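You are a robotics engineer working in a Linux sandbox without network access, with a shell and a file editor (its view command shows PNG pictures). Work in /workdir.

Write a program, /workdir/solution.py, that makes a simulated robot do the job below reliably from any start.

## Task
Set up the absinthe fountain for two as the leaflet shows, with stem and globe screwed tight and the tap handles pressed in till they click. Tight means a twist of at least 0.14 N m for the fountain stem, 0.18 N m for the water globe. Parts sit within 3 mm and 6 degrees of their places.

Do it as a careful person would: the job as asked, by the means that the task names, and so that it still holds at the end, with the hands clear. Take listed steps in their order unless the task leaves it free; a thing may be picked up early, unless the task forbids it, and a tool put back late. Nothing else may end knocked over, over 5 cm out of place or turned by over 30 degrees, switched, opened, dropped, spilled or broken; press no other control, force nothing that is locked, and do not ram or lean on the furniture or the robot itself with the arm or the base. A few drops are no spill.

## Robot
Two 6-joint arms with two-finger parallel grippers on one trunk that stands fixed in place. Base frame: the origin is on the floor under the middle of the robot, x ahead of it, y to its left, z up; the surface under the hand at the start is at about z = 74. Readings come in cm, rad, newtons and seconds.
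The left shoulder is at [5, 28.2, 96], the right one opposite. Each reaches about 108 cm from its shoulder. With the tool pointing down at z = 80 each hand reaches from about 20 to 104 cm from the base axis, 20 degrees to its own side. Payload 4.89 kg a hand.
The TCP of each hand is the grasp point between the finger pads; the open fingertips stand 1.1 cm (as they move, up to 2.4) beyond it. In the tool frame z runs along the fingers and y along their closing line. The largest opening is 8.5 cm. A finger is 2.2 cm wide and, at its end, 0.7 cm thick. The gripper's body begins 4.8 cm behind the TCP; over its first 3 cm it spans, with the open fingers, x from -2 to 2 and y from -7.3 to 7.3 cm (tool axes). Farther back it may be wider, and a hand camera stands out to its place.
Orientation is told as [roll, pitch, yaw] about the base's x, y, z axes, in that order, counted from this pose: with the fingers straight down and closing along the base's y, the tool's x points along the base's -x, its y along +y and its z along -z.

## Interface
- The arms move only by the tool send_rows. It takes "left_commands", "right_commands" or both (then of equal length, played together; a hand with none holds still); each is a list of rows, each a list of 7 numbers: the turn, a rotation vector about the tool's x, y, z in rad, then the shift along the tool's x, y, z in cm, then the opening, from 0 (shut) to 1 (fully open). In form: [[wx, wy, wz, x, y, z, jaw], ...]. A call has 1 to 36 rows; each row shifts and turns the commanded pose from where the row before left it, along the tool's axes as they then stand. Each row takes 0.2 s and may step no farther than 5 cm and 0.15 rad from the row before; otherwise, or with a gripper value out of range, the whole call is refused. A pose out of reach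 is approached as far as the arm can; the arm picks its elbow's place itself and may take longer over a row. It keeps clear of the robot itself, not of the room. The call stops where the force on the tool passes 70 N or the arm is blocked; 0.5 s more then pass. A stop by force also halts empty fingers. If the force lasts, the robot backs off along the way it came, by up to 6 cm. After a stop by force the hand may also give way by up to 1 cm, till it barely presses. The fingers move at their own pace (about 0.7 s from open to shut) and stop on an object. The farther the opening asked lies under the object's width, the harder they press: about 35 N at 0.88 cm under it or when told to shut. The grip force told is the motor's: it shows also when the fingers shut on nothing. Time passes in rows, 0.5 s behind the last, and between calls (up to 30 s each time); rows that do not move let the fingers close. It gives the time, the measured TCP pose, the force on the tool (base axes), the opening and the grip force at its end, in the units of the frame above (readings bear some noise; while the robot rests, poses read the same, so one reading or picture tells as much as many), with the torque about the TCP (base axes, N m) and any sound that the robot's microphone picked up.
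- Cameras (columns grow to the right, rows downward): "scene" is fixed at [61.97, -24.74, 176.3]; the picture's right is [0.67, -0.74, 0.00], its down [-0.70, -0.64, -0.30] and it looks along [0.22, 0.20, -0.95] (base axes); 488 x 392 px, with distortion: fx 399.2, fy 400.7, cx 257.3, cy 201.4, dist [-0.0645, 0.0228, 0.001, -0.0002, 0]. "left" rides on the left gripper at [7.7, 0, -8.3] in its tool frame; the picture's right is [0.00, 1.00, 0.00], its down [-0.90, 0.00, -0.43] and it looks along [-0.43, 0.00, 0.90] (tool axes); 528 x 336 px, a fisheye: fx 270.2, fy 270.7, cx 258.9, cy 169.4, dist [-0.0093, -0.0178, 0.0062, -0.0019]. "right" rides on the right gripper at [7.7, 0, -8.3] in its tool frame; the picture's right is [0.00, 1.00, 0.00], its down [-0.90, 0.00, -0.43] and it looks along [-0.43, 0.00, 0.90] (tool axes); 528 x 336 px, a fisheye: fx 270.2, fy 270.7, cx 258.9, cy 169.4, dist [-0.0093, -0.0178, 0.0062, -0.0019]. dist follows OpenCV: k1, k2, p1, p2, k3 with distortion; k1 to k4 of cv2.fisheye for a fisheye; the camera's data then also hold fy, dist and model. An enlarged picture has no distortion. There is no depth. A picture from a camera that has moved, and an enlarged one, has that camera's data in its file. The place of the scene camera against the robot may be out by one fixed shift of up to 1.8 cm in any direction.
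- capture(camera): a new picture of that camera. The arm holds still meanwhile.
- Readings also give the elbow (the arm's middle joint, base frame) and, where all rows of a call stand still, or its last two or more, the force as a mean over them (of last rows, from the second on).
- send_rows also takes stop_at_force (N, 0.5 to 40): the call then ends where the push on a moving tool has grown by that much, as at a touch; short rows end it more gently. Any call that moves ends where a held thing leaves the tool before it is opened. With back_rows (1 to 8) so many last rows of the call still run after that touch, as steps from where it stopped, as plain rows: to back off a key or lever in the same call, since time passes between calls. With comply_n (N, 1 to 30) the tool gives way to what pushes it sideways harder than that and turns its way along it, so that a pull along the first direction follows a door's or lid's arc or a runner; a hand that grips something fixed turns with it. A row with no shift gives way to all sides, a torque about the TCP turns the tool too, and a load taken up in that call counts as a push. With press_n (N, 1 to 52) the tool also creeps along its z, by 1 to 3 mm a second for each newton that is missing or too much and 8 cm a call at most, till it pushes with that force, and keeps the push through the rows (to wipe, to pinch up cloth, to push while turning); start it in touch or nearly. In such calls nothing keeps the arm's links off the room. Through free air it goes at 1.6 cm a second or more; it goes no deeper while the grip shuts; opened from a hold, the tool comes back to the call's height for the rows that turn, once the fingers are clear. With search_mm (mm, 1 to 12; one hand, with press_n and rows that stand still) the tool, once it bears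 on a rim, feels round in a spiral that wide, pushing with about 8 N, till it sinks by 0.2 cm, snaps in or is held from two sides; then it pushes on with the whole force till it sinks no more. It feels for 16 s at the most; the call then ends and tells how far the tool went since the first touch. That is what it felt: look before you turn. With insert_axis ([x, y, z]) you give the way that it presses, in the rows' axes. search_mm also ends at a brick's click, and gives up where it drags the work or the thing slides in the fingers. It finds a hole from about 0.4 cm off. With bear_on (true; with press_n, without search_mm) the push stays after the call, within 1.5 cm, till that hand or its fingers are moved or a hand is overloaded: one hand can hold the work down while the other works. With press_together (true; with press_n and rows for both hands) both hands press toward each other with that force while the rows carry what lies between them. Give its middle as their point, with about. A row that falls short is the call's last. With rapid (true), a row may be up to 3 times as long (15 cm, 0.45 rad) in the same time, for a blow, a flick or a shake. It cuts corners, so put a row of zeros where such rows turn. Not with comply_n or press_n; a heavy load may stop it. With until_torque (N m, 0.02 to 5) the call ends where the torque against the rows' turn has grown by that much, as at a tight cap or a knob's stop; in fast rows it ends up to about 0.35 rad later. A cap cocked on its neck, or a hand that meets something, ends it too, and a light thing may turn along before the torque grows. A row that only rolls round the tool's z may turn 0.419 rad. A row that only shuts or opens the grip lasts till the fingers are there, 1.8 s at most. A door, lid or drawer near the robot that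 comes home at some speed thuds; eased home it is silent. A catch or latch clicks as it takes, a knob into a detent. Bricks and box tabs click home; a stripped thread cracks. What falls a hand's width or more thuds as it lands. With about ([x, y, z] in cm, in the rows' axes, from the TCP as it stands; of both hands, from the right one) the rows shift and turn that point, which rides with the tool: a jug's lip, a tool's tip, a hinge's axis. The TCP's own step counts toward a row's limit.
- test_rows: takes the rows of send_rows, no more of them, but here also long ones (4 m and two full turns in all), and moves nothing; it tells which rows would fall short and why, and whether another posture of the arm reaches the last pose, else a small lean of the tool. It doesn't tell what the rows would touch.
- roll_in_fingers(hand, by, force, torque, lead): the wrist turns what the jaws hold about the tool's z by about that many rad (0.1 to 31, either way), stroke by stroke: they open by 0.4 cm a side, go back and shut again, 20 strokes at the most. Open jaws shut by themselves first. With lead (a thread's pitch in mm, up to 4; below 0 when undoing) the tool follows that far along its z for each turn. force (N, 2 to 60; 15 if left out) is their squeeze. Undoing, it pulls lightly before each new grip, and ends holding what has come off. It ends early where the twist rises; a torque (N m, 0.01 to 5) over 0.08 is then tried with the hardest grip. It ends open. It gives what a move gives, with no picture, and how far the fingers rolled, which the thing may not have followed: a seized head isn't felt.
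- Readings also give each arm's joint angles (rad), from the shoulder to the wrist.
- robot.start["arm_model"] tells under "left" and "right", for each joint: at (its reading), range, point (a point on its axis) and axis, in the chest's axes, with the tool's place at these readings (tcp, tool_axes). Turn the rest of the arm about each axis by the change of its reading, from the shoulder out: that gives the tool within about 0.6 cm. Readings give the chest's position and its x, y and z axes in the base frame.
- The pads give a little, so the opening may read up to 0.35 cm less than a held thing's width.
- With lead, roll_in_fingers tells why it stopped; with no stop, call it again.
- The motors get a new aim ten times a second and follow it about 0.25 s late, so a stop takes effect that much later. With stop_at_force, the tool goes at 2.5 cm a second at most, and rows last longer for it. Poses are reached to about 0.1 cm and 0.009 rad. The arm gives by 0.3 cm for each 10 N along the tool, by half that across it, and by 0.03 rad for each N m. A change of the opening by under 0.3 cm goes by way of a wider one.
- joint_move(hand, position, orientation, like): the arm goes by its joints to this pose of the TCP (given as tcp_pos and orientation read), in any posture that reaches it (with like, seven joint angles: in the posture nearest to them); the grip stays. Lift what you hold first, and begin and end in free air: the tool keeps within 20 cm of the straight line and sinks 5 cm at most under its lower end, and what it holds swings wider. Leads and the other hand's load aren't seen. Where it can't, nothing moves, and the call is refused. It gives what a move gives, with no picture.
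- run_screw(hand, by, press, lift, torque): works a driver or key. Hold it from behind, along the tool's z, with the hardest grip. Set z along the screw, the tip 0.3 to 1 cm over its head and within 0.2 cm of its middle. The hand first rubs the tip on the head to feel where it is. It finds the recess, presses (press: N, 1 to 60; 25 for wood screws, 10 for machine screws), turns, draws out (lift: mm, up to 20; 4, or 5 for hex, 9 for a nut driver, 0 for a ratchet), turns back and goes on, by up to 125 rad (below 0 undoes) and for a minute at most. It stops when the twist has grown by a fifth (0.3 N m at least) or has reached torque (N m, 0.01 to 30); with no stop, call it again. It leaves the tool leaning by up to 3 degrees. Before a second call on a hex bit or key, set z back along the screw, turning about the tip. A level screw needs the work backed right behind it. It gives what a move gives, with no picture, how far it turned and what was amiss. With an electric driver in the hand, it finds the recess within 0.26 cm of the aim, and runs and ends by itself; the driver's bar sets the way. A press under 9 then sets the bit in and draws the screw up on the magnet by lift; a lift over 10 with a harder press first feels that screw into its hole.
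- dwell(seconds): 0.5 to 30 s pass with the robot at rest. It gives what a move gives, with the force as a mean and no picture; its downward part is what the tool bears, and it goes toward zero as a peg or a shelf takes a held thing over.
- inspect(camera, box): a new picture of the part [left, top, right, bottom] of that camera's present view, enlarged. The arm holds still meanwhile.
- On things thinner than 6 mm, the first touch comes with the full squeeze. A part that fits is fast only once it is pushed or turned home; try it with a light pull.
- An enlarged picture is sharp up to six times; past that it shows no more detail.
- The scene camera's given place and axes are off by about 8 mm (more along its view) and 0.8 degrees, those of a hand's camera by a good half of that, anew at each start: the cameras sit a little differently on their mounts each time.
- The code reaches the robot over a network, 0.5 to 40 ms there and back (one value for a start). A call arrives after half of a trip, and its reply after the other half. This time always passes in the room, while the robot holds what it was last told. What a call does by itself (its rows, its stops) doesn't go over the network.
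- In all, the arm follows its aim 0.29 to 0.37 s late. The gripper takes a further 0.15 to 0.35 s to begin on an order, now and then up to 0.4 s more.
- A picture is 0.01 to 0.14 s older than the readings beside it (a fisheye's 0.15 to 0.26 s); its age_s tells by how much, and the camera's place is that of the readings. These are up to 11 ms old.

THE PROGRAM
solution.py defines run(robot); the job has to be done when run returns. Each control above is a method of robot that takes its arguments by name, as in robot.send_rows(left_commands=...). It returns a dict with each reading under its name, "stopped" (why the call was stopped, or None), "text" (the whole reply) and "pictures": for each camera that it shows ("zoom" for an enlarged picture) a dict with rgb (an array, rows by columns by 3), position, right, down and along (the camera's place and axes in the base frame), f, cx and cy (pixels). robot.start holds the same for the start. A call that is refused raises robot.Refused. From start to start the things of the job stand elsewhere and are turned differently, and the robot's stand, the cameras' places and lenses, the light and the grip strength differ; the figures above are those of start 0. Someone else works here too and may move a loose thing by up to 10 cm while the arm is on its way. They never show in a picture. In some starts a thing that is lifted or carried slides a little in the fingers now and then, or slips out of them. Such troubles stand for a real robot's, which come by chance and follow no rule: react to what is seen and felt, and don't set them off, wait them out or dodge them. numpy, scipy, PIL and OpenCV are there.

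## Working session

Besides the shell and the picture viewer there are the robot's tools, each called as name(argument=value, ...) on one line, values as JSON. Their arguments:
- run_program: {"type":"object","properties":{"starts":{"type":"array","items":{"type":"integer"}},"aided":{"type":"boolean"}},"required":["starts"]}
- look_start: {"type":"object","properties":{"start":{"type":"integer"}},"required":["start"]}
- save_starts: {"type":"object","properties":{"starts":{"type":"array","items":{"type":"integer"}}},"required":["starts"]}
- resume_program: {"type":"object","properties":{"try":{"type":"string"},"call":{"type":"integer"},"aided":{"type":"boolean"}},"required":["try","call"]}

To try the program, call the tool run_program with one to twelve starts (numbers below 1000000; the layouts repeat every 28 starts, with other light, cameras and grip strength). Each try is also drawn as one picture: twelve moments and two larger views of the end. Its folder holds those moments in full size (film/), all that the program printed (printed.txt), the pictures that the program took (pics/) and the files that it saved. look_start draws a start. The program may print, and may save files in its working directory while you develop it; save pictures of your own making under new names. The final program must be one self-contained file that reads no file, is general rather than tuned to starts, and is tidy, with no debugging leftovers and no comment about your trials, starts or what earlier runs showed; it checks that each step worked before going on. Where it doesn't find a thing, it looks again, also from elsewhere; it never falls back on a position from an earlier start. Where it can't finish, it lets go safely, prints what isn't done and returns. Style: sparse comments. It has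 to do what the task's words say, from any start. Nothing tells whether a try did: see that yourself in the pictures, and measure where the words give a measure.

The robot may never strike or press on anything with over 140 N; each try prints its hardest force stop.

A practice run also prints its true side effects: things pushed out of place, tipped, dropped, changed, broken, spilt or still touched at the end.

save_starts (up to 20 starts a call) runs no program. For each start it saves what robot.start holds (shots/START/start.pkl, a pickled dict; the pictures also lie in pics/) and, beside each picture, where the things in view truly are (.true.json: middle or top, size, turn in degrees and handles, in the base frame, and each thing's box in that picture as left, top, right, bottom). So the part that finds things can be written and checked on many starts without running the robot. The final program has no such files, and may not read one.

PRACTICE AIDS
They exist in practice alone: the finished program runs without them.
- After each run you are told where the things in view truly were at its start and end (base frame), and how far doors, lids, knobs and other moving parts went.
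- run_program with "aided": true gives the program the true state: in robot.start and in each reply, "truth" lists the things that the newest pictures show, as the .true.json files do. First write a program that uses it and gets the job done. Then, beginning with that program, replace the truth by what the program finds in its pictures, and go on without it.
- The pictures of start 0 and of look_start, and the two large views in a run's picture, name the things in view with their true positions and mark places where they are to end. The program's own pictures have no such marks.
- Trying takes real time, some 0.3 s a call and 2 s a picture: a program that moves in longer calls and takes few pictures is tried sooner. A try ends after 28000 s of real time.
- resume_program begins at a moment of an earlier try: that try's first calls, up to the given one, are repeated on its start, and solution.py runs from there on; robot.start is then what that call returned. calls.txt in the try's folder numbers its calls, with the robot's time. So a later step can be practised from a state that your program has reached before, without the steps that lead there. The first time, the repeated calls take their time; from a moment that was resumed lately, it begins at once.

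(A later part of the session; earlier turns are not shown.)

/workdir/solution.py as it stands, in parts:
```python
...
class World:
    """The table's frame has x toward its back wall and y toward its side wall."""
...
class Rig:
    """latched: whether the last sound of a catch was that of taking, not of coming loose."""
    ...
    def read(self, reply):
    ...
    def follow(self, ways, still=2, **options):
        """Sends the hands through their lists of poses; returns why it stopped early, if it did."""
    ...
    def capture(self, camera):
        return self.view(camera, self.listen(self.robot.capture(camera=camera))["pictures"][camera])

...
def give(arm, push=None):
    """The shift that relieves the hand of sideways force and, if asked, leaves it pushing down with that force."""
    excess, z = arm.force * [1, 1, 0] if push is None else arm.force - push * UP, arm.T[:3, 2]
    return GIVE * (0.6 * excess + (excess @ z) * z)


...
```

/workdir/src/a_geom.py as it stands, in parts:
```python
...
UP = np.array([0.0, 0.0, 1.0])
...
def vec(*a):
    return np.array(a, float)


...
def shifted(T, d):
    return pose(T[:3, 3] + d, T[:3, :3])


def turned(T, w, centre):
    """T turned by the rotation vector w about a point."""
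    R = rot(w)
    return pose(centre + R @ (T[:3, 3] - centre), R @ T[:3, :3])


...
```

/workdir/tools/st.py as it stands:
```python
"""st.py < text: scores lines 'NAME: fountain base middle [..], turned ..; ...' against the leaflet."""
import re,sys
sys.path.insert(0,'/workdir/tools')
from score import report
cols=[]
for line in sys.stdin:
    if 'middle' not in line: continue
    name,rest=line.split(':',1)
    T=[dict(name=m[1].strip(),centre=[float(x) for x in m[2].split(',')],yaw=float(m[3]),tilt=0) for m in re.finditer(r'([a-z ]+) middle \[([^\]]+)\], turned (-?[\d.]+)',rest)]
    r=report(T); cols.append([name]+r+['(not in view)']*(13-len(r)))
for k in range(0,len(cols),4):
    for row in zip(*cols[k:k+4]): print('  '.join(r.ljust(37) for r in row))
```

```bash
cd /workdir && python tools/st.py <<'E'
36: fountain base middle [70.8, -10.2, 76.6], turned -179.0 degrees; tap crossbar middle [70.7, -10.2, 94.1], turned 2.0 degrees; ice basket middle [70.7, -10.2, 107.7], turned -165.0 degrees; fountain lid middle [70.6, -10.2, 110.9], turned 149.0 degrees; absinthe glass middle [61.0, -10.2, 81.1], turned 58.0 degrees; slotted spoon middle [60.9, -7.5, 86.5], turned 90.0 degrees; sugar cube middle [61.0, -10.2, 87.4], turned 1.0 degrees; absinthe glass middle [80.5, -10.1, 81.1], turned 133.0 degrees; slotted spoon middle [80.5, -7.4, 86.5], turned 91.0 degrees; sugar cube middle [80.4, -10.1, 87.4], turned 91.0 degrees; fountain stem middle [70.8, -10.2, 87.2], turned -32.0 degrees; tap handle middle [77.1, -9.9, 95.5], turned 1.0 degrees; tap handle middle [64.3, -10.4, 95.5], turned 2.0 degrees; water globe middle [70.8, -10.2, 102.0], turned -152.0 degrees
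31: fountain base middle [84.8, -4.1, 76.6], turned -86.0 degrees; tap crossbar middle [84.8, -4.1, 94.1], turned 94.0 degrees; ice basket middle [84.8, -4.0, 107.7], turned 171.0 degrees; fountain lid middle [84.8, -4.0, 110.9], turned 16.0 degrees; absinthe glass middle [85.5, -13.7, 81.1], turned 151.0 degrees; slotted spoon middle [81.4, 5.4, 86.5], turned -176.0 degrees; sugar cube middle [85.4, -13.7, 87.4], turned 94.0 degrees; absinthe glass middle [84.1, 5.5, 81.1], turned 20.0 degrees; slotted spoon middle [82.7, -14.0, 86.5], turned -176.0 degrees; sugar cube middle [84.0, 5.6, 87.4], turned 94.0 degrees; fountain stem middle [84.8, -4.1, 87.2], turned 54.0 degrees; tap handle middle [84.3, 2.3, 95.5], turned -87.0 degrees; tap handle middle [85.2, -10.5, 95.5], turned 93.0 degrees; water globe middle [84.8, -4.1, 102.0], turned -51.0 degrees
33: fountain base middle [83.5, 6.1, 76.6], turned -97.0 degrees; tap crossbar middle [83.6, 6.1, 94.1], turned 83.0 degrees; ice basket middle [83.5, 6.3, 107.7], turned 36.0 degrees; fountain lid middle [83.5, 6.3, 110.9], turned -61.0 degrees; absinthe glass middle [82.4, -3.5, 81.1], turned -139.0 degrees; slotted spoon middle [79.7, -3.2, 86.5], turned 174.0 degrees; sugar cube middle [82.4, -3.4, 87.4], turned -6.0 degrees; absinthe glass middle [84.7, 15.8, 81.1], turned -158.0 degrees; slotted spoon middle [82.0, 16.2, 86.5], turned 173.0 degrees; sugar cube middle [84.6, 15.8, 87.4], turned -9.0 degrees; fountain stem middle [83.5, 6.1, 87.2], turned 23.0 degrees; tap handle middle [82.7, -0.2, 95.5], turned 82.0 degrees; tap handle middle [84.4, 12.5, 95.5], turned -97.0 degrees; water globe middle [83.5, 6.1, 102.0], turned 13.0 degrees
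35: fountain base middle [82.9, -2.1, 76.6], turned -90.0 degrees; tap crossbar middle [82.8, -2.1, 94.1], turned -89.0 degrees; ice basket middle [82.8, -2.2, 107.7], turned 151.0 degrees; fountain lid middle [82.8, -2.2, 110.9], turned 5.0 degrees; absinthe glass middle [82.8, -11.8, 81.1], turned 30.0 degrees; slotted spoon middle [80.1, 7.6, 86.5], turned 179.0 degrees; sugar cube middle [82.7, -11.8, 87.4], turned -88.0 degrees; absinthe glass middle [82.9, 7.6, 81.1], turned -126.0 degrees; slotted spoon middle [80.1, -11.8, 86.5], turned 179.0 degrees; sugar cube middle [82.9, 7.6, 87.4], turned 90.0 degrees; fountain stem middle [82.9, -2.1, 87.2], turned 21.0 degrees; tap handle middle [82.8, 4.3, 95.5], turned -90.0 degrees; tap handle middle [82.9, -8.5, 95.5], turned 91.0 degrees; water globe middle [82.9, -2.1, 102.0], turned -133.0 degrees
37: fountain base middle [94.7, 10.9, 76.6], turned -85.0 degrees; tap crossbar middle [94.7, 10.8, 94.1], turned -85.0 degrees; ice basket middle [94.7, 10.8, 107.7], turned -26.0 degrees; fountain lid middle [94.7, 10.8, 110.9], turned 16.0 degrees; absinthe glass middle [95.7, 1.3, 81.1], turned 84.0 degrees; slotted spoon middle [91.1, 20.3, 86.5], turned -174.0 degrees; sugar cube middle [93.8, 20.5, 87.4], turned 4.0 degrees; absinthe glass middle [93.8, 20.4, 81.1], turned -57.0 degrees; slotted spoon middle [93.0, 1.0, 86.5], turned -175.0 degrees; sugar cube middle [95.7, 1.3, 87.4], turned 6.0 degrees; fountain stem middle [94.7, 10.9, 87.2], turned 14.0 degrees; tap handle middle [94.2, 17.2, 95.5], turned 95.0 degrees; tap handle middle [95.3, 4.4, 95.5], turned 96.0 degrees; water globe middle [94.7, 10.9, 102.0], turned 95.0 degrees
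E
sed -n 110,301p src/i_plan.py; cat tools/ex5.py
```

```text
36                                     31                                     33                                     35                                   
stem    0.00  0.00  0.00 |0.00    0 0  stem    0.00  0.00  0.00 |0.00    0 0  stem    0.00  0.00  0.00 |0.00    0 0  stem    0.00  0.00  0.00 |0.00    0 0
crossb  0.10 -0.00  0.00 |0.10    1 0  crossb  0.00  0.00  0.00 |0.00    0 0  crossb -0.01  0.10  0.00 |0.10    0 0  crossb -0.00 -0.10  0.00 |0.10    1 0
handle  0.10 -0.19  0.00 |0.21    0 0  handle -0.02 -0.05  0.00 |0.06   -1 0  handle -0.06  0.11  0.00 |0.13    0 0  handle  0.00 -0.10  0.00 |0.10    0 0
handle  0.10  0.09  0.00 |0.13    1 0  handle  0.01 -0.05  0.00 |0.05   -1 0  handle -0.05 -0.03  0.00 |0.06   -1 0  handle  0.00 -0.00  0.00 |0.00    1 0
globe   0.00  0.00  0.00 |0.00    0 0  globe   0.00  0.00  0.00 |0.00    0 0  globe   0.00  0.00  0.00 |0.00    0 0  globe   0.00  0.00  0.00 |0.00    0 0
basket  0.10 -0.00  0.00 |0.10    0 0  basket -0.10  0.01  0.00 |0.10    0 0  basket -0.20 -0.02  0.00 |0.20    0 0  basket  0.10 -0.10  0.00 |0.14    0 0
lid     0.20 -0.00  0.00 |0.20    0 0  lid    -0.10  0.01  0.00 |0.10    0 0  lid    -0.20 -0.02  0.00 |0.20    0 0  lid     0.10 -0.10  0.00 |0.14    0 0
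glass  -0.00  0.07  0.00 |0.07    0 0  glass   0.07 -0.03  0.00 |0.08    0 0  glass  -0.07  0.01  0.00 |0.07    0 0  glass   0.00  0.00  0.00 |0.00    0 0
glass   0.10 -0.17  0.00 |0.20    0 0  glass  -0.07  0.03  0.00 |0.08    0 0  glass  -0.04  0.08  0.00 |0.09    0 0  glass   0.00 -0.10  0.00 |0.10    0 0
spoon  -0.05  0.02  0.00 |0.05    0 0  spoon  -0.01 -0.08  0.00 |0.08    0 0  spoon  -0.14 -0.07  0.00 |0.16    0 0  spoon   0.00 -0.15  0.00 |0.15   -1 0
spoon   0.15 -0.22  0.00 |0.27!  -1 0  spoon   0.03 -0.14  0.00 |0.14    0 0  spoon  -0.01  0.01  0.00 |0.01    1 0  spoon   0.00 -0.15  0.00 |0.15   -1 0
cube    0.10  0.07  0.00 |0.12    0 0  cube   -0.03 -0.12  0.00 |0.13    0 0  cube   -0.06 -0.09  0.00 |0.11   -2 0  cube    0.00  0.00  0.00 |0.00    0 0
cube    0.10 -0.17  0.00 |0.20    0 0  cube   -0.08 -0.07  0.00 |0.11    0 0  cube   -0.14  0.07  0.00 |0.15    1 0  cube    0.00 -0.20  0.00 |0.20    2 0
37                                   
stem    0.00  0.00  0.00 |0.00    0 0
crossb  0.10 -0.01  0.00 |0.10    0 0
handle  0.08  0.05  0.00 |0.10    0 0
handle  0.13  0.03  0.00 |0.13    1 0
globe   0.00  0.00  0.00 |0.00    0 0
basket  0.10 -0.01  0.00 |0.10    0 0
lid     0.10 -0.01  0.00 |0.10    0 0
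glass   0.16 -0.07  0.00 |0.17    0 0
glass  -0.05  0.16  0.00 |0.17    0 0
spoon   0.02 -0.12  0.00 |0.12    1 0
spoon   0.01  0.09  0.00 |0.09    0 0
cube    0.06 -0.06  0.00 |0.08   -1 0
cube   -0.05  0.16  0.00 |0.17    1 0
    """For tool poses at a thing: the best way to draw the open fingers off it, and the slack on that way."""
    back, each = -tools[:, :3, 2], np.arange(len(tools))
    ways = 7 * unit([back, back + UP, back * [1, 1, 0] + 0.25 * UP])
    rooms = np.array([room_along(world, hand, tools, way, opening, near) for way in ways])
    best = (rooms[..., 1:].min(-1) + vec(0.1, 0, 0)[:, None]).argmax(0)
    return ways[best, each], rooms[best, each].min(-1)


class Stances:
    """For each hand, grip and like pose of a thing: how good the arm's stance is, and its way out.
    start: where given, only the hands and grips count that can take the thing from those stances."""

    def __init__(self, world, thing, T, rise, grips=None, start=None):
        self.grips = start.grips if start else grips or grips_on(thing)
        self.merits = np.array([[merit] for _, _, merit in self.grips])
        self.poses, self.rise = alike(T, thing.shape), rise
        self.tools = np.array([self.poses @ G for _, G, _ in self.grips])
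        self.score = np.full((2, *self.tools.shape[:2]), -np.inf)
        self.way_out = np.zeros((*self.score.shape, 3))
        actual, thing.T = thing.T, T
        near, holds = world.touching(thing), dict.fromkeys(hold for hold, _, _ in self.grips)
        for (h, hand), hold in itertools.product(enumerate(HANDS), holds):
            q = joints_for(hand, self.tools).reshape(*self.tools.shape[:2], 6)
            usable = joint_room(q) > 0.04 + 0.2 * world.margin
            if start:
                usable &= np.isfinite(start.score[h]).any(-1, keepdims=True)
            g, k = np.nonzero(usable & np.array([[grip[0] is hold] for grip in self.grips]))
            held = room_along(world, hand, self.tools[g, k], rise * UP, hold.width, near, [thing]).min(1)
            g, k, held = (a[held > world.margin] for a in (g, k, held))
            self.way_out[h, g, k], room = ways_out(world, hand, self.tools[g, k], hold.open, near)
            room = np.minimum(held, room)
            ease = np.minimum(room, 2) + 2 * np.minimum(joint_room(q[g, k]), 0.55)
            self.score[h, g, k] = np.where(room > world.margin, ease, -np.inf)
        thing.T = actual

    def any(self):
        return np.isfinite(self.score).any()

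    def arcs(self):
        """For a round thing: over how many turns, clockwise from each, the grip stays good."""
        good = np.isfinite(self.score)
        return np.cumprod([np.roll(good, n, -1) for n in range(1, 10)], 0).sum(0) * good

    def worth(self, twisting):
        worth, arcs = self.score + self.merits, self.arcs()
        return np.where((arcs >= 3) & (self.merits > -2), worth + 0.45 * arcs, -np.inf) if twisting else worth

    def rule_out(self, h, g, k):
        """Drops a stance and those close to it."""
        self.score[h, np.einsum("gkij,ij->gk", self.tools[..., :3, :3], self.tools[g, k, :3, :3]) > 2.8] = -np.inf


class Plan:
    """One grip (the thing's pose in the tool frame) from the thing's pose at the start to a goal."""

    def __init__(self, thing, start, end, h, g, j, k):
        self.thing, self.hand, self.hold, self.grip = thing, HANDS[h], start.grips[g][0], inv(start.grips[g][1])
        self.start, self.goal, self.way_in, self.final = start.poses[j], end.poses[k], start.way_out[h, g, j], False


def any_of(plans):
    return next(filter(None, plans), None)


def best_plan(world, thing, start, end, whim, twisting=False):
    """The best grip that suits both ends and has free ways. whim: how much chance may add to a grip's worth."""
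    luck = whim * np.random.default_rng(round(100 * whim)).normal(size=(*start.score.shape[:2], 1))
    for _ in range(8):
        total = end.worth(twisting) + luck + (0 if end is start else start.score.max(-1, keepdims=True))
        if not np.isfinite(total.max()):
            break
        h, g, k = np.unravel_index(total.argmax(), total.shape)
        j = k if end is start else start.score[h, g].argmax()
        plan = Plan(thing, start, end, h, g, j, k)
        hand, grasp, load = plan.hand, start.tools[g, j], apply(plan.grip, thing.shape.skin)
        lifted, arrival = shifted(grasp, start.rise * UP), shifted(end.tools[g, k], end.rise * UP)
        if world.route(hand, world.arms[hand].T, shifted(grasp, plan.way_in), plan.hold.open) is None:
            start.rule_out(h, g, j)
        elif end is not start and world.route(hand, lifted, arrival, plan.hold.width, load, [thing]) is None:
            end.rule_out(h, g, k)
        else:
            return plan
    return None


def free_spots(world, thing, count):
    """Places on the table with room round them, between the arms and near the thing."""
    cells = table_cells(world, 3) + TABLE_Z * UP
    others = [t for t in world.standing() if t is not thing]
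    gap = world.distance(cells + UP, np.full(len(cells), 15.0), others, floor=False)
    gap = np.minimum(gap, world.from_rim(cells)) - np.ptp(thing.shape.box[:, 0]) / 2
    far = distance.cdist(cells[:, :2], [(62, 0), thing.middle()[:2], arm_foot("left")[:2], arm_foot("right")[:2]])
    merit = np.minimum(gap, 5) - far[:, :2] @ (0.08, 0.03) - 0.25 * np.maximum(far[:, 2:].min(1) - 82, 0)
    merit[gap < 0.8] = -np.inf
    for _ in range(count):
        if np.isfinite(merit.max()):
            spot = cells[merit.argmax()]
            merit[np.linalg.norm(cells - spot, axis=1) < 10] = -np.inf
            yield spot


def plan_aside(world, thing, start, onward, whim, later):
    """A grip that stands the thing on a free spot, from which one of the onward grips can take it later."""
    for spot in free_spots(world, thing, 8) if start.any() and np.isfinite(onward).any() else ():
        for first in range(0, 24 // len(start.poses), 2):
            T = pose(spot, rot_z(first * TURN))
            if np.isfinite(Stances(later, thing, T, LIFT).score + onward).any():
                plan = best_plan(world, thing, start, Stances(world, thing, T, LIFT, start=start), whim)
                if plan is not None:
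                    return plan
    return None


def plan_laid(world, thing, start, R, height, whim):
    """A grip that sets the thing on a free spot, tilted as R is and, if it can, with its top toward a hand."""
    hands = [hand for hand, score in zip(HANDS, start.score) if np.isfinite(score).any()]
    top = R[:, 2] if abs(R[2, 2]) < 0.97 else R[:, 0]
    for spot, lean, hand in itertools.product(free_spots(world, thing, 3), (math.pi, 2.2, -2.2, 1.4, -1.4, 0), hands):
        way = spot - arm_foot(hand)
        turn = rot_z(math.atan2(way[1], way[0]) + lean - math.atan2(top[1], top[0]))
        T = shifted(resting(thing.shape, rotvec(turn @ R), height), spot)
        plan = best_plan(world, thing, start, Stances(world, thing, T, LIFT, start=start), whim)
        if plan is not None:
            return plan
    return None


def righted(thing, hold):
    """Attitudes and heights to which a turn about the hold's closing line brings a thing nearer to standing."""
    R, tilt, across = thing.T[:3, :3], tilt_of(thing.T), (thing.T @ hold.grips[0][1])[:3, 1]
    if not thing.lies():
        return [(R, 0.0), (R, 0.8)]
    axes = [axis for axis in (across, -across) if np.cross(R[:, 2], UP) @ axis > -0.1 and abs(axis @ R[:, 2]) < 0.15]
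    return [(rot((tilt - rad(left)) * axis) @ R, height) for left, height in RIGHTING.get(thing.kind, [])
            for axis in axes if rad(left) < tilt - 0.7]


def plan_rough(world, thing, whim):
    """A rough grip that takes a fallen part to a free spot: nearer to standing or, failing that, as it lies."""
    turned_only = None
    for hold in rough_holds(thing, whim):
        start = Stances(world, thing, thing.T, lift_of(thing), hold.grips)
        plan = any_of(plan_laid(world, thing, start, R, height, whim) for R, height in righted(thing, hold))
        if plan is not None:
            return plan
        if thing.lies():
            turned_only = turned_only or plan_laid(world, thing, start, thing.T[:3, :3], 0.0, whim)
    return turned_only


def arrivals(world, thing, goal):
    """The stances at the thing's place, and how good each hand and grip is there."""
    end = Stances(world, thing, shifted(goal, RELEASE.get(thing.kind, 0) * UP), ENTRY.get(thing.kind, 0) + HOVER)
    return end, end.worth(thing.kind in TWIST).max(-1, keepdims=True)


def plan_move(world, thing, goal, whim=0.0):
    """A grip that takes the thing to its goal, or else to a spot from which another grip does."""
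    start, (end, onward) = Stances(world, thing, thing.T, lift_of(thing)), arrivals(world, thing, goal)
    plan = best_plan(world, thing, start, end, whim, thing.kind in TWIST)
    if plan is not None:
        plan.final = True
    elif np.isfinite(onward).any():
        plan = plan_aside(world, thing, start, onward, whim, world)
        if plan is None and thing.lies():
            plan = plan_laid(world, thing, start, thing.T[:3, :3], 0.0, whim)
    return plan


def plan_again(world, thing, whim):
    """A grip on a part that sits on its place."""
    stances = Stances(world, thing, thing.T, 0.0)
    return best_plan(world, thing, stances, stances, whim, thing.kind in TWIST)


def best_turn(world, arm, goal, rise):
    """Of the poses that look like the goal, the one to which the hand best brings its load as it sits."""
    stances = Stances(world, arm.load, goal, rise, [(arm.plan.hold, inv(arm.grip), 0.0)])
    worth = (stances.score + 0.2 * stances.arcs())[HANDS.index(arm.hand), 0]
    if not np.isfinite(worth).any():
        raise Trouble(f"the {arm.load.kind} cannot be put down as it sits in the fingers")
    return stances.poses[np.argmax(worth - [0.5 * angle_between(T, arm.T) for T in stances.tools[0]])]


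def free_arc(world, arm, axis):
    """How far the hand can turn its load clockwise about an upright axis, with the fingers shut or open."""
    poses = np.array([turned(arm.T, -k * TURN * UP, axis) for k in range(10)])
    near, hold = world.touching(arm.load), arm.plan.hold
    free = np.r_[True, np.abs(np.diff(joints_for(arm.hand, poses), axis=0)).max(1) < 0.7]
    for opening in (hold.width, hold.open):
        free &= room_along(world, arm.hand, poses, -0.6 * UP, opening, near, [arm.load]).min(1) > world.margin / 2
    return TURN * np.cumprod(free[1:]).sum()


import pickle, time, json, traceback, os
def f2(a,n=2): return np.round(np.array(a,float),n).tolist()
TAG=['']; NPIC=[0]; VERB=[1]
KIND={'fountain base':'base','fountain stem':'stem','tap crossbar':'bar','tap handle':'handle','water globe':'globe','ice basket':'basket','fountain lid':'lid','absinthe glass':'glass','slotted spoon':'spoon','sugar cube':'sugar','peg board':'board','drying block':'drying block','spoon rest':'spoon rest','leaflet':'leaflet'}
DBG=open('dbg.txt','w',buffering=1); SPY=[]
def dbg(*a): print(f'[{SPY[0].n} {SPY[0].t:.0f}s]',*a,file=DBG)
T00=time.time()
class Spy:
    def __init__(s,robot): s.robot=robot; s.start=robot.start; s.truth=robot.start.get('truth',[]); s.n=0; s.t=0; s.Refused=robot.Refused; SPY[:]=[s]
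    def __getattr__(s,name):
        f=getattr(s.robot,name)
        def call(**kw):
            r=f(**kw); s.n+=1; s.t=r.get('time',s.t)
            if 'truth' in r and name in('capture','inspect'): s.truth=r['truth']
            if name not in('capture','inspect'):
                hands=[h for h in HANDS if h+'_commands' in kw] or [kw.get('hand','left')]; h=hands[0]
                opts={k:(f2(v) if isinstance(v,list) else v) for k,v in kw.items() if 'commands' not in k}
                extra=[l for l in r['text'].split('\n') if l and not l.startswith(('left','right','time','chest','truth','- ','Truth'))]
                dbg('  .',h[0],len(kw.get(h+'_commands',[])),opts or '',f2(r[h+'_tcp_pos']),'F',f2(r.get(h+'_mean force',r[h+'_ft_force']),1),'T',f2(r[h+'_ft_torque']),'w',r[h+'_gripper_width'],r[h+'_gripper_force'],r['stopped'] or '',' '.join(extra)[:260])
            return r
        return call
_view=Rig.view
def _logview(rig,camera,picture):
    v=_view(rig,camera,picture)
    if picture is not rig.robot.start['pictures'][camera]:
        pic={k:x for k,x in picture.items()}
        with open('log.pk','ab') as f:
            pickle.dump(dict(tag=TAG[0],cam=camera,pic=pic,tool=v.tool,opening=v.opening,others=v.others,truth=rig.robot.truth,T=v.T,call=rig.robot.n,
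                table=rig.world.table,things=[(t.kind,t.T) for t in rig.world.things]),f)
        v.index=NPIC[0]; NPIC[0]+=1
    return v
Rig.view=_logview
def terr(t):
    c=[u for u in SPY[0].truth if KIND.get(u['name'])==t.kind]
    if not c: return ''
    u=min(c,key=lambda u:norm(u['centre']-t.middle()))
    dy=math.degrees(wrap(yaw_of(t.T)-rad(u['yaw']),2*math.pi/t.shape.turns)) if t.shape.turns else 0
    return f"err {f2(t.middle()-u['centre'])} yaw {dy:.0f} tilt {math.degrees(tilt_of(t.T)):.1f}/{u['tilt']}"
_fit=fit
def fit(world,views,thing,freedom,widest,frame=None):
    T=thing.T; m=thing.middle(); s=_fit(world,views,thing,freedom,widest,frame)
    if len(views)<4: dbg('fit',thing.kind,[v.index for v in views],f'share {s:.2f} moved',f2(thing.middle()-m),f'{math.degrees(norm(rotvec((inv(T)@thing.T)[:3,:3]))):.1f}deg',terr(thing))
    return s
def traced(name,owner=None):
    f=globals()[name] if owner is None else getattr(owner,name)
    def g(*a,**k):
        P=[x for x in a if isinstance(x,Plan)]
        if P and name=='take':
            p=P[0]; G=inv(p.grip); dbg('PLAN',p.thing.kind,p.hand,f'pitch {math.degrees(math.acos(-G[2,2])):.0f}','flip' if G[2,0]>1e-3 else '','hold',f'rough{p.hold.width:.1f}' if p.hold.rough else (HOLDS[p.thing.kind]+FALLEN_HOLDS.get(p.thing.kind,[])).index(p.hold),p.final,'at',f2(p.thing.middle(),1),f'wall {time.time()-T00:.0f} cpu {time.process_time():.0f}')
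        else: dbg('>',name)
        TAG[0]=name
        r=f(*a,**k)
        if name in('bed','watch','screw','free_arc'): dbg('<',name,r if isinstance(r,bool) else f2(r,3))
        if name=='tighten': dbg('< twists',f2(a[4]))
        if name=='doubt': dbg('< DOUBT',a[1].kind,f2(a[1].middle(),1),terr(a[1]))
        if name=='check': dbg('< CHECK',a[1].kind,'seen',r,'done',a[1].done,'miss',f2(a[1].miss()[0]),f2(np.degrees(a[1].miss()[1]),1))
        if name=='survey':
            for t in a[0].world.things: dbg('   found',t.kind,f2(t.middle(),1),terr(t))
            dbg('   missing',a[0].world.missing)
        return r
    if owner is None: globals()[name]=g
    else: setattr(owner,name,g)
for _n in ('take','put','set_down','screw','press','watch','let_go','survey','bed','tighten','free_arc','put_aside','best_turn','search','check_base','measure_load'): traced(_n)
for _n in ('check','look_again','mend','review','doubt'): traced(_n,Job)
_advance=Job.advance; BAD=collections.Counter(); LIMIT=[5,2600]
def advance(job,whim):
    place=job.undone()[0]
    if job.rig.robot.t>LIMIT[1]:
        dbg('TIME CAP'); print('time cap; undone',[p.kind for p in job.undone()]); job.places=[p for p in job.places if p.done]; return
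    if BAD[place]>=LIMIT[0]:
        gone=[place]
        for p in job.places:
            if p.on in gone and not p.done and not (p.on.thing is not None and p.on.thing.placed): gone.append(p)
        print('dropped',[p.kind for p in gone]); dbg('DROPPED',[p.kind for p in gone])
        for p in gone:
            if p.thing is not None and p.thing.placed: p.done=True
            else: job.places.remove(p)
        job.world.missing.clear()
        return
    try: _advance(job,whim)
    except (Trouble,job.rig.robot.Refused) as e:
        BAD[place]+=1; dbg('TROUBLE',place.kind,e)
        if isinstance(e,Missing): BAD[place]=99; raise Trouble(str(e))
        raise
    except Exception as e:
        BAD[place]+=1; dbg('BUG',traceback.format_exc()); raise Trouble(f'BUG {e!r}')
Job.advance=advance
_run=run
def run(robot): _run(Spy(robot))
_search=search
def search(rig,kind,last):
    t=_search(rig,kind,last); dbg('< FOUND',kind,f2(t.middle(),1),terr(t)); return t
```

View /workdir/runs/022_start32/film.png

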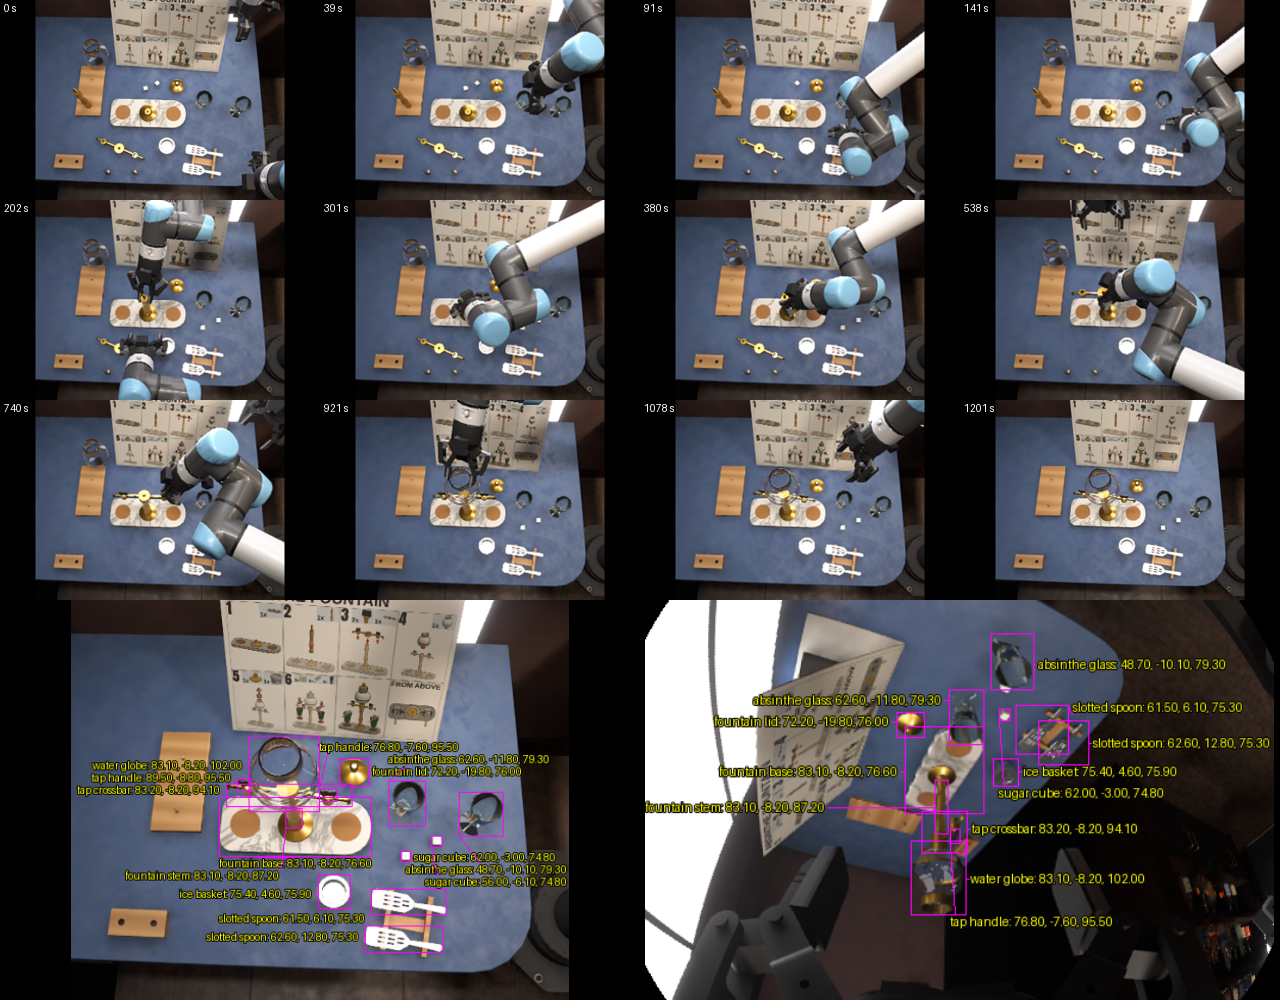

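```bash
cd /workdir && python - <<'E'
L=[l.split() for l in open('runs/022_start32/calls.txt')]
prev=0;out=[]
for l in L:
    n,t,name=int(l[0]),float(l[1]),l[3]
    out.append(f"{n}:{name[0]}{t-prev:.1f}" + ('!' if len(l)>4 else '')); prev=t
    if n%20==0: print(f'{t:.0f}',' '.join(out)); out=[]
print(' '.join(out))
E
ls runs/018_start8 runs/018_start6; grep -n "twists" runs/018_start*/dbg.txt | cut -c1-260
```

```text
26 1:s1.4 2:s2.5 3:c0.0 4:c0.1 5:s2.6 6:c0.0 7:c0.1 8:s3.6 9:c0.0 10:c0.0 11:c0.1 12:s5.5 13:i0.0 14:c0.1 15:s2.8 16:i0.1 17:s3.0 18:i0.0 19:s4.1 20:i0.0
75 21:c0.0 22:s5.1 23:s4.1 24:i0.0 25:c0.1 26:s4.0 27:i0.1 28:s3.0 29:i0.0 30:s3.1 31:i0.0 32:c0.0 33:s4.9 34:c12.7 35:c0.1 36:i0.0 37:i0.0 38:s8.1 39:i0.0 40:s3.9
117 41:s1.3 42:s1.9 43:s2.4 44:s4.7 45:s3.9 46:i0.0 47:i0.0 48:s1.7 49:s4.3 50:s1.4 51:s4.1 52:s3.9 53:s5.0 54:s1.7 55:c0.0 56:c0.0 57:i0.0 58:i0.1 59:s5.0 60:i0.0
165 61:s3.9 62:s1.2 63:s1.3 64:s1.2 65:s2.5 66:s5.9 67:s8.2 68:i0.0 69:i0.1 70:s1.7 71:s1.3 72:s4.3 73:s1.3 74:s3.8 75:s5.5 76:s4.4 77:s1.7 78:c0.0 79:c0.0 80:i0.1
199 81:i0.0 82:s5.6 83:i0.0 84:s3.9 85:s1.3 86:s1.4 87:s2.5 88:s4.4 89:s5.1 90:i0.0 91:c0.1 92:s1.6 93:s1.2 94:i0.0 95:c0.1 96:s1.4 97:s1.2 98:s1.3 99:s1.2 100:s1.3
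268 101:s3.1 102:s1.2 103:s1.4 104:s5.1 105:s8.7 106:s1.2 107:s4.9 108:s1.2 109:s1.5 110:s7.4 111:s1.9 112:s4.8 113:s1.3 114:s1.4 115:s7.5 116:s1.9 117:s4.8 118:s1.2 119:s1.5 120:s7.5
337 121:s2.0 122:s4.9 123:s1.4 124:s7.9 125:s2.3 126:s4.8 127:s1.3 128:s1.2 129:s7.5 130:s1.8 131:s4.9 132:s1.2 133:s1.7 134:s7.4 135:s2.1 136:s4.9 137:s1.2 138:s1.5 139:s7.4 140:s1.3
387 141:s4.8 142:s1.5 143:s7.4 144:s1.5 145:s4.8 146:s1.5 147:s7.4 148:s1.7 149:s4.8 150:s1.3 151:s1.2 152:s5.3 153:s0.8 154:s0.9 155:s0.8 156:s1.0 157:s0.8 158:s0.9 159:s0.8 160:s0.9
410 161:s0.8 162:s0.9 163:s0.8 164:s0.9 165:s0.8 166:s1.0 167:s0.8 168:s0.9 169:s0.9 170:s0.9 171:s0.8 172:s0.9 173:s1.6 174:s4.9 175:s1.2 176:s1.5 177:s0.8 178:s0.9 179:s0.8 180:s0.9
427 181:s0.8 182:s0.9 183:s0.8 184:s0.9 185:s0.8 186:s1.0 187:s0.8 188:s0.9 189:s0.8 190:s1.0 191:s0.8 192:s0.9 193:s0.8 194:s0.9 195:s0.8 196:s0.9 197:s0.8 198:s0.9 199:s0.8 200:s0.9
444 201:s0.8 202:s0.9 203:s0.8 204:s0.9 205:s0.9 206:s0.9 207:s0.8 208:s0.9 209:s0.8 210:s1.0 211:s0.9 212:s0.9 213:s0.8 214:s0.9 215:s0.9 216:s0.9 217:s0.8 218:s0.9 219:s0.8 220:s0.9
479 221:s1.6 222:s4.1 223:s4.3 224:s1.4 225:c0.0 226:c0.1 227:i0.0 228:i0.0 229:s4.1 230:s4.7 231:c0.0 232:i0.0 233:s4.1 234:s4.7 235:c0.0 236:c0.0 237:i0.0 238:i0.1 239:s5.7 240:i0.0
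514 241:s3.9 242:s1.3 243:s1.3 244:s1.2 245:s2.5 246:s4.4 247:s3.5 248:c0.1 249:i0.0 250:s1.8 251:s1.2 252:s1.3 253:s1.2 254:c0.0 255:i0.1 256:s1.3 257:s5.4 258:s1.2 259:s1.4 260:s1.3
546 261:s2.8 262:s1.2 263:s1.2 264:s3.1 265:s3.1 266:c0.0 267:i0.0 268:s1.8 269:s1.7 270:s1.2 271:s2.0 272:s1.3 273:s1.5 274:s1.3 275:s1.5 276:s1.3 277:s2.2 278:s1.2 279:s1.3 280:s2.2
588 281:s1.3 282:s1.2 283:s7.8 284:s1.2 285:s1.6 286:s3.2 287:s1.3 288:s2.8 289:s1.3 290:s2.2 291:s1.2 292:s4.4 293:s1.2 294:s1.9 295:s1.2 296:s1.3 297:s3.3 298:s1.2 299:s1.7 300:s1.3
626 301:s3.8 302:s1.2 303:s1.3 304:s2.0 305:s1.3 306:s6.1 307:s1.3 308:s2.2 309:s1.3 310:s2.3 311:s1.2 312:s1.4 313:s3.2 314:s3.1 315:c0.0 316:i0.1 317:s1.4 318:s1.7 319:s1.3 320:s1.3
664 321:s1.2 322:s1.2 323:s7.9 324:s2.0 325:s1.3 326:s3.8 327:i0.1 328:i0.0 329:s3.6 330:s4.9 331:s1.2 332:c0.0 333:c0.0 334:i0.1 335:i0.0 336:s4.9 337:i0.1 338:s3.9 339:s1.2 340:s1.3
701 341:s2.4 342:s4.9 343:s2.7 344:i0.0 345:i0.0 346:s1.8 347:s1.2 348:i0.0 349:i0.1 350:s1.8 351:s1.3 352:s5.8 353:s1.4 354:s3.9 355:i0.0 356:i0.1 357:s2.7 358:s5.1 359:s1.7 360:c0.0
732 361:c0.0 362:i0.1 363:i0.0 364:s5.8 365:i0.0 366:s3.9 367:s1.2 368:s1.3 369:s1.2 370:s2.5 371:s4.9 372:s2.8 373:i0.1 374:i0.0 375:s2.2 376:s1.3 377:s1.2 378:s1.3 379:s1.2 380:i0.0
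769 381:i0.1 382:s1.6 383:s5.9 384:s1.5 385:s1.5 386:s1.4 387:s1.7 388:s4.1 389:i0.0 390:i0.0 391:s2.9 392:s4.7 393:s1.6 394:c0.0 395:c0.1 396:i0.0 397:i0.0 398:s5.7 399:i0.0 400:s3.6
802 401:s1.2 402:s1.3 403:s1.2 404:s2.5 405:s6.5 406:s3.7 407:i0.0 408:i0.0 409:s3.1 410:s1.2 411:s1.3 412:s1.2 413:i0.0 414:i0.1 415:s1.6 416:s1.3 417:s1.2 418:s2.7 419:s1.3 420:s1.3
872 421:s3.6 422:s7.5 423:s1.4 424:s4.9 425:s1.2 426:s1.5 427:s7.4 428:s1.5 429:s4.8 430:s1.3 431:s1.4 432:s8.3 433:s1.9 434:s4.8 435:s1.3 436:s1.4 437:s8.4 438:s2.3 439:s4.8 440:s1.3
950 441:s1.4 442:s7.5 443:s1.5 444:s4.8 445:s1.4 446:s7.5 447:s1.3 448:s4.8 449:s1.5 450:s8.6 451:s1.5 452:s4.8 453:s1.5 454:s7.4 455:s1.5 456:s4.8 457:s1.5 458:s7.4 459:s1.9 460:s4.9
993 461:s1.2 462:s1.3 463:s1.4 464:s7.9 465:s1.8 466:s4.9 467:s1.2 468:s1.5 469:s5.4 470:s0.9 471:s0.8 472:s0.8 473:s0.9 474:s0.9 475:s0.8 476:s0.8 477:s1.9 478:s4.1 479:s4.0 480:c0.1
1026 481:c0.0 482:i0.0 483:i0.0 484:s3.9 485:s4.3 486:i0.0 487:i0.0 488:s4.3 489:s4.2 490:c0.1 491:c0.1 492:i0.0 493:i0.0 494:s3.9 495:s4.3 496:i0.0 497:i0.0 498:s3.8 499:s4.3 500:c0.1
1059 501:c0.0 502:i0.0 503:i0.1 504:s3.8 505:s4.3 506:i0.0 507:i0.0 508:s3.8 509:s4.3 510:c0.1 511:c0.0 512:i0.0 513:i0.0 514:s3.9 515:s4.3 516:i0.0 517:i0.0 518:s3.8 519:s4.3 520:c0.1
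1091 521:c0.0 522:i0.0 523:i0.1 524:s3.4 525:s4.5 526:i0.0 527:i0.0 528:s3.5 529:s4.4 530:c0.1 531:c0.0 532:i0.0 533:i0.1 534:s3.4 535:s4.5 536:i0.0 537:i0.1 538:s3.3 539:s4.5 540:c0.1
1122 541:c0.0 542:i0.0 543:i0.1 544:s3.4 545:s4.3 546:i0.0 547:i0.0 548:s3.5 549:s4.2 550:c0.1 551:c0.0 552:i0.0 553:i0.1 554:s3.4 555:s4.3 556:i0.1 557:i0.0 558:s3.4 559:s4.3 560:c0.1
1154 561:c0.0 562:i0.0 563:i0.0 564:s3.5 565:s4.5 566:i0.0 567:i0.0 568:s3.5 569:s4.4 570:c0.1 571:c0.0 572:i0.0 573:i0.1 574:s3.4 575:s4.5 576:i0.0 577:i0.0 578:s3.4 579:s4.5 580:c0.1
1185 581:c0.0 582:i0.0 583:i0.0 584:s3.5 585:s4.3 586:i0.0 587:i0.0 588:s3.4 589:s4.3 590:c0.1 591:c0.0 592:i0.0 593:i0.1 594:s3.4 595:s4.3 596:i0.1 597:i0.0 598:s3.4 599:s4.3 600:c0.0
601:c0.0 602:i0.1 603:i0.0 604:s3.5 605:s4.5 606:i0.0 607:i0.0 608:s3.4 609:s4.5
runs/018_start6:
calls.txt
dbg.txt
film.png
printed.txt
solution.py

runs/018_start8:
calls.txt
dbg.txt
film.png
printed.txt
solution.py
runs/018_start12/dbg.txt:137:[121 331s] < twists [0.0, 0.2, 0.21, 0.21, 0.2, 0.24, 0.26, 0.26, 0.22, 0.25, 0.24, 0.21, 0.14, 0.19, 0.13, 0.09, 0.13, 0.09, 0.24]
runs/018_start12/dbg.txt:459:[306 776s] < twists [0.0, 0.12, 0.21, 0.22, 0.26]
runs/018_start19/dbg.txt:142:[126 337s] < twists [0.0, 0.18, 0.23, 0.25, 0.25, 0.15, 0.25, 0.26, 0.27, 0.23, 0.27, 0.23, 0.17, 0.15, 0.06, 0.09, 0.15, 0.19, 0.27, 0.24]
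runs/018_start19/dbg.txt:513:[350 843s] < twists [0.0, 0.2, 0.28]
runs/018_start6/dbg.txt:183:[154 402s] < twists [0.0, 0.2, 0.12, 0.11, 0.2, 0.16, 0.19, 0.22, 0.16, 0.19, 0.2, 0.27, 0.25, 0.25, 0.23, 0.22, 0.22, 0.12, 0.17, 0.16, 0.08, 0.13, 0.13, 0.17, 0.22]
runs/018_start6/dbg.txt:513:[375 916s] < twists [0.0, 0.18, 0.21, 0.26]
runs/018_start8/dbg.txt:137:[121 325s] < twists [0.0, 0.21, 0.2, 0.25, 0.26, 0.26, 0.24, 0.26, 0.23, 0.25, 0.16, 0.19, 0.1, 0.14, 0.13, 0.1, 0.09, 0.15, 0.24, 0.2, 0.23]
runs/018_start8/dbg.txt:557:[342 842s] < twists [0.0, 0.26]
```

```bash
cd /workdir && cp -r src /tmp/src_bak_1400 && sed -n 130,240p src/d_shapes.py; cat src/a_geom.py | sed -n 1,126p; cat > /tmp/x1.py <<'E'

def yaws(robot):
    r = robot.capture(camera="scene")
    return {u['name'].split()[-1]: (u['yaw'], u['centre'][2]) for u in r['truth'] if u['name'].split()[-1] in ('base','stem','crossbar','globe')}

def run(robot):
    world = World(); rig = Rig(robot, world); arm = rig.arms['right']; arm.opening = 4.8
    print(robot.start['text'][:1200])
    axis = vec(83.1, -8.2, 107)
    print(yaws(robot))
    for k in range(8):
        rig.follow({'right': [turned(shifted(arm.aim, give(arm, 9)), -0.035 * UP, axis)]}, still=0)
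        tw = [arm.torque[2] + np.cross(arm.T[:3, 3] - axis, arm.force)[2] / 100]
        for j in range(4):
            rig.read(robot.dwell(seconds=0.5))
            tw.append(arm.torque[2] + np.cross(arm.T[:3, 3] - axis, arm.force)[2] / 100)
        print(k, np.round(tw, 2), np.round(arm.force, 1), yaws(robot))
E
cat src/*.py /tmp/x1.py > solution.py
```

```text
        self.middle = self.box.mean(0)
        self.radius = np.linalg.norm(self.skin - self.middle, axis=1).max()
        self.sketches = {}

    def distance(self, P, limit):
        """Signed distance from the surface; beyond limit only a lower bound."""
        best = np.full(len(P), np.inf)
        for s in self.solids:
            Q = s.at[:3, :3].T @ P.T - s.at[:3, :3].T @ s.at[:3, 3:]
            d = np.maximum(s.box[0, :, None] - Q, Q - s.box[1, :, None]).max(0)
            near = d < limit
            if near.any():
                d[near] = s.distance(Q[:, near].T)
            best = np.minimum(best, d)
        return best

    def edges(self, eye, step=None):
        """Points and directions of the edges and outlines that show from eye, in the shape's frame."""
        step = step or self.step
        parts = [along(line, step) for line in self.lines]
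        for s in self.solids:
            parts += [(apply(s.at, p), d @ s.at[:3, :3].T) for p, d in s.edges(apply(inv(s.at), eye), step)]
        P, D = np.vstack([p for p, _ in parts]), np.vstack([d for _, d in parts])
        ways = np.geomspace(0.12, min(2 * self.radius, 16), 14)
        probes = P[:, None] + unit(eye - P)[:, None] * ways[:, None]
        seen = (self.distance(probes.reshape(-1, 3), 0.01).reshape(len(P), -1) > -0.025).all(1)
        return P[seen], D[seen]


def rod(r, x0, x1, z):
    return Lathe([(r, x0), (r, x1)], at=pose((0, 0, z), rot([0, math.pi / 2, 0])))


def block(length, width, height, **more):
    return Shape([Prism(rectangle(-length / 2, length / 2, -width / 2, width / 2), 0, height)], **more)


def quarter(x, y, r, start):
    return [(x + r * math.cos(a), y + r * math.sin(a)) for a in np.linspace(start, start - math.pi / 2, 5)]


TABLE_Z = 74.0
COASTER_X, COASTER_Z, HUB_Z, HUB_STUD = 9.7, 1.82, 4.0, 1.2
STEM_Z, STEM_STUD = 15.1, 3.2
BAR_Z, SOCKET_X, PIN = 2.2, 6.4, 1.6
GLOBE_Z, BASKET_DEPTH, BASKET_Z, LID_PLUG = 13.5, 3.05, 3.9, 0.6
GLASS_Z, SPOON_Z, SPOON_OFFSET, SUGAR = 10.6, 0.2, 2.65, 1.6

SHAPES = {
    "table": Shape([
        Prism([(35, -53), (35, 53), (-35, 53), *quarter(-24, -42, 11, -math.pi / 2)[::-1]], -0.05, 0.05),
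    ], step=3),
    "base": Shape([
        Prism(mirrored(quarter(-11.8, 2.8, 2.7, math.pi) + quarter(9.5, 0.5, 5, math.pi / 2)), 0, 1.8),
        Lathe([(3.4, 1.8), (3.4, 2.18), (1.58, 3), (1.2, HUB_Z)], [(3.4, 2.18), (1.58, 3), (1.2, HUB_Z)]),
        Lathe([(0.37, HUB_Z), (0.37, HUB_Z + HUB_STUD)]),
        *[Lathe([(2.9, 1.8), (2.9, COASTER_Z)], [(2.9, COASTER_Z)], pose((x, 0, 0))) for x in (-COASTER_X, COASTER_X)],
    ], step=0.7),
    "stem": Shape([
        Lathe([(1.2, 0), (1.2, 1.4), (0.8, 2.2), (1.28, 5.1), (0.8, 9.3), (0.8, 10.2), (1.17, 10.8), (1.17, STEM_Z)],
              [(1.2, 0), (1.17, STEM_Z)]),
        Lathe([(0.37, STEM_Z), (0.37, STEM_Z + STEM_STUD)], [(0.3, STEM_Z + STEM_STUD)]),
    ], turns=0, step=0.4),
    "bar": Shape([
        Lathe([(1.8, 0), (1.8, BAR_Z)], [(1.8, 0), (1.8, BAR_Z), (0.46, BAR_Z)]),
        *[Lathe([(1, 0), (1, BAR_Z)], [(1, 0), (1, BAR_Z), (0.66, BAR_Z)], pose((x, 0, 0)))
          for x in (-SOCKET_X, SOCKET_X)],
        rod(0.49, -5.6, 5.6, 1.32), rod(0.36, 7.4, 9.5, 1.33), rod(0.36, -9.5, -7.4, 1.33),
        *[Lathe([(0.36, 0), (0.36, 1.2)], at=pose((x, 0, 0))) for x in (-COASTER_X, COASTER_X)],
    ], turns=2, step=0.4),
    "handle": Shape([
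        Lathe([(0.46, 0), (0.55, 0.15), (0.55, PIN)], [(0.46, 0)]),
        Lathe([(0.85, PIN), (0.85, 1.9), (0.4, 2.1)], [(0.85, PIN), (0.85, 1.9)]),
        Slab(2.56, 0.6, 2.15, 3.8, 0.21),
    ], turns=2, step=0.22),
    "globe": Shape([
        Lathe([(1.7, 0), (1.7, 1.75)], [(1.7, 0)]),
        Lathe([(1.7, 1.8), (3.57, 2.68), (4.1, 3.25), (4.65, 4.2), (5.07, 5.6), (5.1, 6.8), (4.85, 8.8), (4.1, 10),
               (2.8, 11.3), (2.8, 11.7)], [(5.08, 5.62), (5.12, 6.18)]),
        Lathe([(2.93, 11.7), (2.93, 13.42), (2.8, GLOBE_Z)], [(2.93, 11.7), (2.93, 13.42), (2.6, GLOBE_Z)]),
    ], turns=0, step=0.6, core=[(0, 0, 0.7), (2.8, 0, 12.5), (-2.8, 0, 12.5), (0, 2.8, 12.5), (0, -2.8, 12.5)]),
    "basket": Shape([
        Lathe([(2.45, 0), (2.45, BASKET_DEPTH)], [(2.45, 0)]),
        Lathe([(2.9, BASKET_DEPTH), (2.9, BASKET_Z)], [(2.9, BASKET_DEPTH), (2.9, BASKET_Z), (2.15, BASKET_Z)]),
    ], turns=0),
    "lid": Shape([
        Lathe([(2.1, 0), (2.1, LID_PLUG)]),
        Lathe([(2.9, LID_PLUG), (2.9, 0.9), (1, 1.9), (0.5, 2), (0.5, 2.4), (0.9, 2.7), (0.9, 3.6), (0.5, 4)],
              [(2.9, LID_PLUG), (2.9, 0.9), (0.9, 2.7), (0.9, 3.6), (0.5, 4)]),
    ], turns=0, step=0.4),
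    "glass": Shape([
        Lathe([(2.55, 0), (2.55, 0.3), (0.76, 0.95), (0.69, 1.85), (0.9, 2.5), (1.75, 3.55), (1.88, 4), (2.25, 7.2),
               (2.9, GLASS_Z)], [(2.55, 0), (2.9, GLASS_Z - 0.05)]),
    ], turns=0, core=[(0, 0, 2.5), (0, 0, 4), (2.4, 0, 9), (-2.4, 0, 9), (0, 2.4, 9), (0, -2.4, 9)]),
    "spoon": Shape([
        Prism(mirrored([(-6.95, 1), (-6.75, 1.45), (-6.25, 1.7), (-0.5, 1.7), (1, 0.58), (1.01, 0.39), (6.6, 0.63),
                        (6.96, 0.3)]), 0, SPOON_Z),
    ], [loop(rectangle(x, x + 1.2, y - 0.15, y + 0.15), SPOON_Z)
        for x, ys in ((-4.62, (-0.8, 0, 0.8)), (-2.82, (-0.8, 0, 0.8)), (-1.12, (-0.4, 0.4))) for y in ys], step=0.45),
    "sugar": block(SUGAR, SUGAR, SUGAR, turns=4, step=0.25),
    "board": Shape([Prism(rectangle(-10.5, 10.5, -5, 5), 0, 1.2)]
                   + [Lathe([(0.33, 1.2), (0.33, 2.2)], at=pose((x, 0, 0))) for x in (-6.5, 5)], step=1),
    "drying block": block(10.4, 4.8, 2, turns=2, step=0.7),
    "spoon rest": Shape([Prism(rectangle(x - 0.5, x + 0.5, -5.5, 5.5), 0, 1.2) for x in (-3.75, 3.75)]
                        + [Prism(rectangle(-3.25, 3.25, -1.3, 1.3), 0, 0.5)], turns=2, step=0.7),
    "leaflet": Shape([
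        Prism([(0, 0), (19.3, 0), (16, 26.5), (15.3, 26.5)], -21.4, 21.4, pose(R=vec((0, 0, 1), (1, 0, 0), (0, 1, 0))),
              edged=False),
    ], [[(-21, 0, 0), (21, 0, 0), (21, 15.3, 26.5), (-21, 15.3, 26.5), (-21, 0, 0)]], step=1.5,
        core=[(x, 0.577 * z, z) for z in (1, 9) for x in (-20, 20, 0, -10, 10)]),
}
"""Sets up the absinthe fountain for two. Lengths are in cm, poses are 4x4 matrices in the base frame."""
import collections
import contextlib
import copy
import functools
import itertools
import math
import re

import cv2
import numpy as np
from scipy.sparse import csgraph
from scipy.spatial import distance
from scipy.spatial.transform import Rotation

HANDS = ("left", "right")
UP = np.array([0.0, 0.0, 1.0])
TOOL_DOWN = np.diag([-1.0, 1.0, -1.0])
rad = math.radians


class Trouble(Exception):
    """A step did not work out."""


class Missing(Trouble):
    """A thing is nowhere to be seen."""


class Lost(Trouble):
    """A thing is not where it was taken to be."""

    def __init__(self, thing, how):
        super().__init__(f"the {thing.kind} {how}")
        self.thing = thing


# ---------------------------------------------------------------- poses

def vec(*a):
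    return np.array(a, float)


def norm(v):
    return float(np.linalg.norm(v))


def unit(v):
    return np.asarray(v, float) / np.linalg.norm(v, axis=-1, keepdims=True)


def wrap(a, period=2 * math.pi):
    return (a + period / 2) % period - period / 2


def rot(w):
    return cv2.Rodrigues(np.asarray(w, float))[0]


def rot_z(a):
    c, s = math.cos(a), math.sin(a)
    return np.array([[c, -s, 0], [s, c, 0], [0, 0, 1.0]])


def rotvec(R):
    return Rotation.from_matrix(R).as_rotvec()


def pose(p=(0, 0, 0), R=None):
    T = np.eye(4)
    T[:3, 3] = p
    if R is not None:
        T[:3, :3] = R
    return T


def inv(T):
    return pose(-T[:3, :3].T @ T[:3, 3], T[:3, :3].T)


def apply(T, P):
    return np.asarray(P, float) @ T[:3, :3].T + T[:3, 3]


def shifted(T, d):
    return pose(T[:3, 3] + d, T[:3, :3])


def turned(T, w, centre):
    """T turned by the rotation vector w about a point."""
    R = rot(w)
    return pose(centre + R @ (T[:3, 3] - centre), R @ T[:3, :3])


def yaw_of(T):
    return math.atan2(T[1, 0], T[0, 0])


def angle_between(A, B):
    return norm(rotvec(A[:3, :3].T @ B[:3, :3]))


def tilt_of(T):
    return math.acos(np.clip(T[2, 2], -1, 1))


def heading(a):
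    return vec(math.cos(a), math.sin(a), 0)


def tool_axes(azimuth, pitch, roll=0.0):
    """Fingers lean from straight down toward the azimuth by pitch; at roll 0 the camera trails below."""
    return rot_z(azimuth) @ rot([0, -pitch, 0]) @ TOOL_DOWN @ rot_z(roll)


def between(A, B, step, turn):
    """Poses on the straight way from A (left out) to B."""
    d = B[:3, 3] - A[:3, 3]
    w = rotvec(A[:3, :3].T @ B[:3, :3])
    n = max(1, math.ceil(norm(d) / step), math.ceil(norm(w) / turn))
    return [pose(A[:3, 3] + d * k / n, A[:3, :3] @ rot(w * k / n)) for k in range(1, n + 1)]


def tool_pose(reply, hand):
    R = Rotation.from_euler("xyz", reply[hand + "_orientation"]).as_matrix()
    return pose(reply[hand + "_tcp_pos"], R @ TOOL_DOWN)
```

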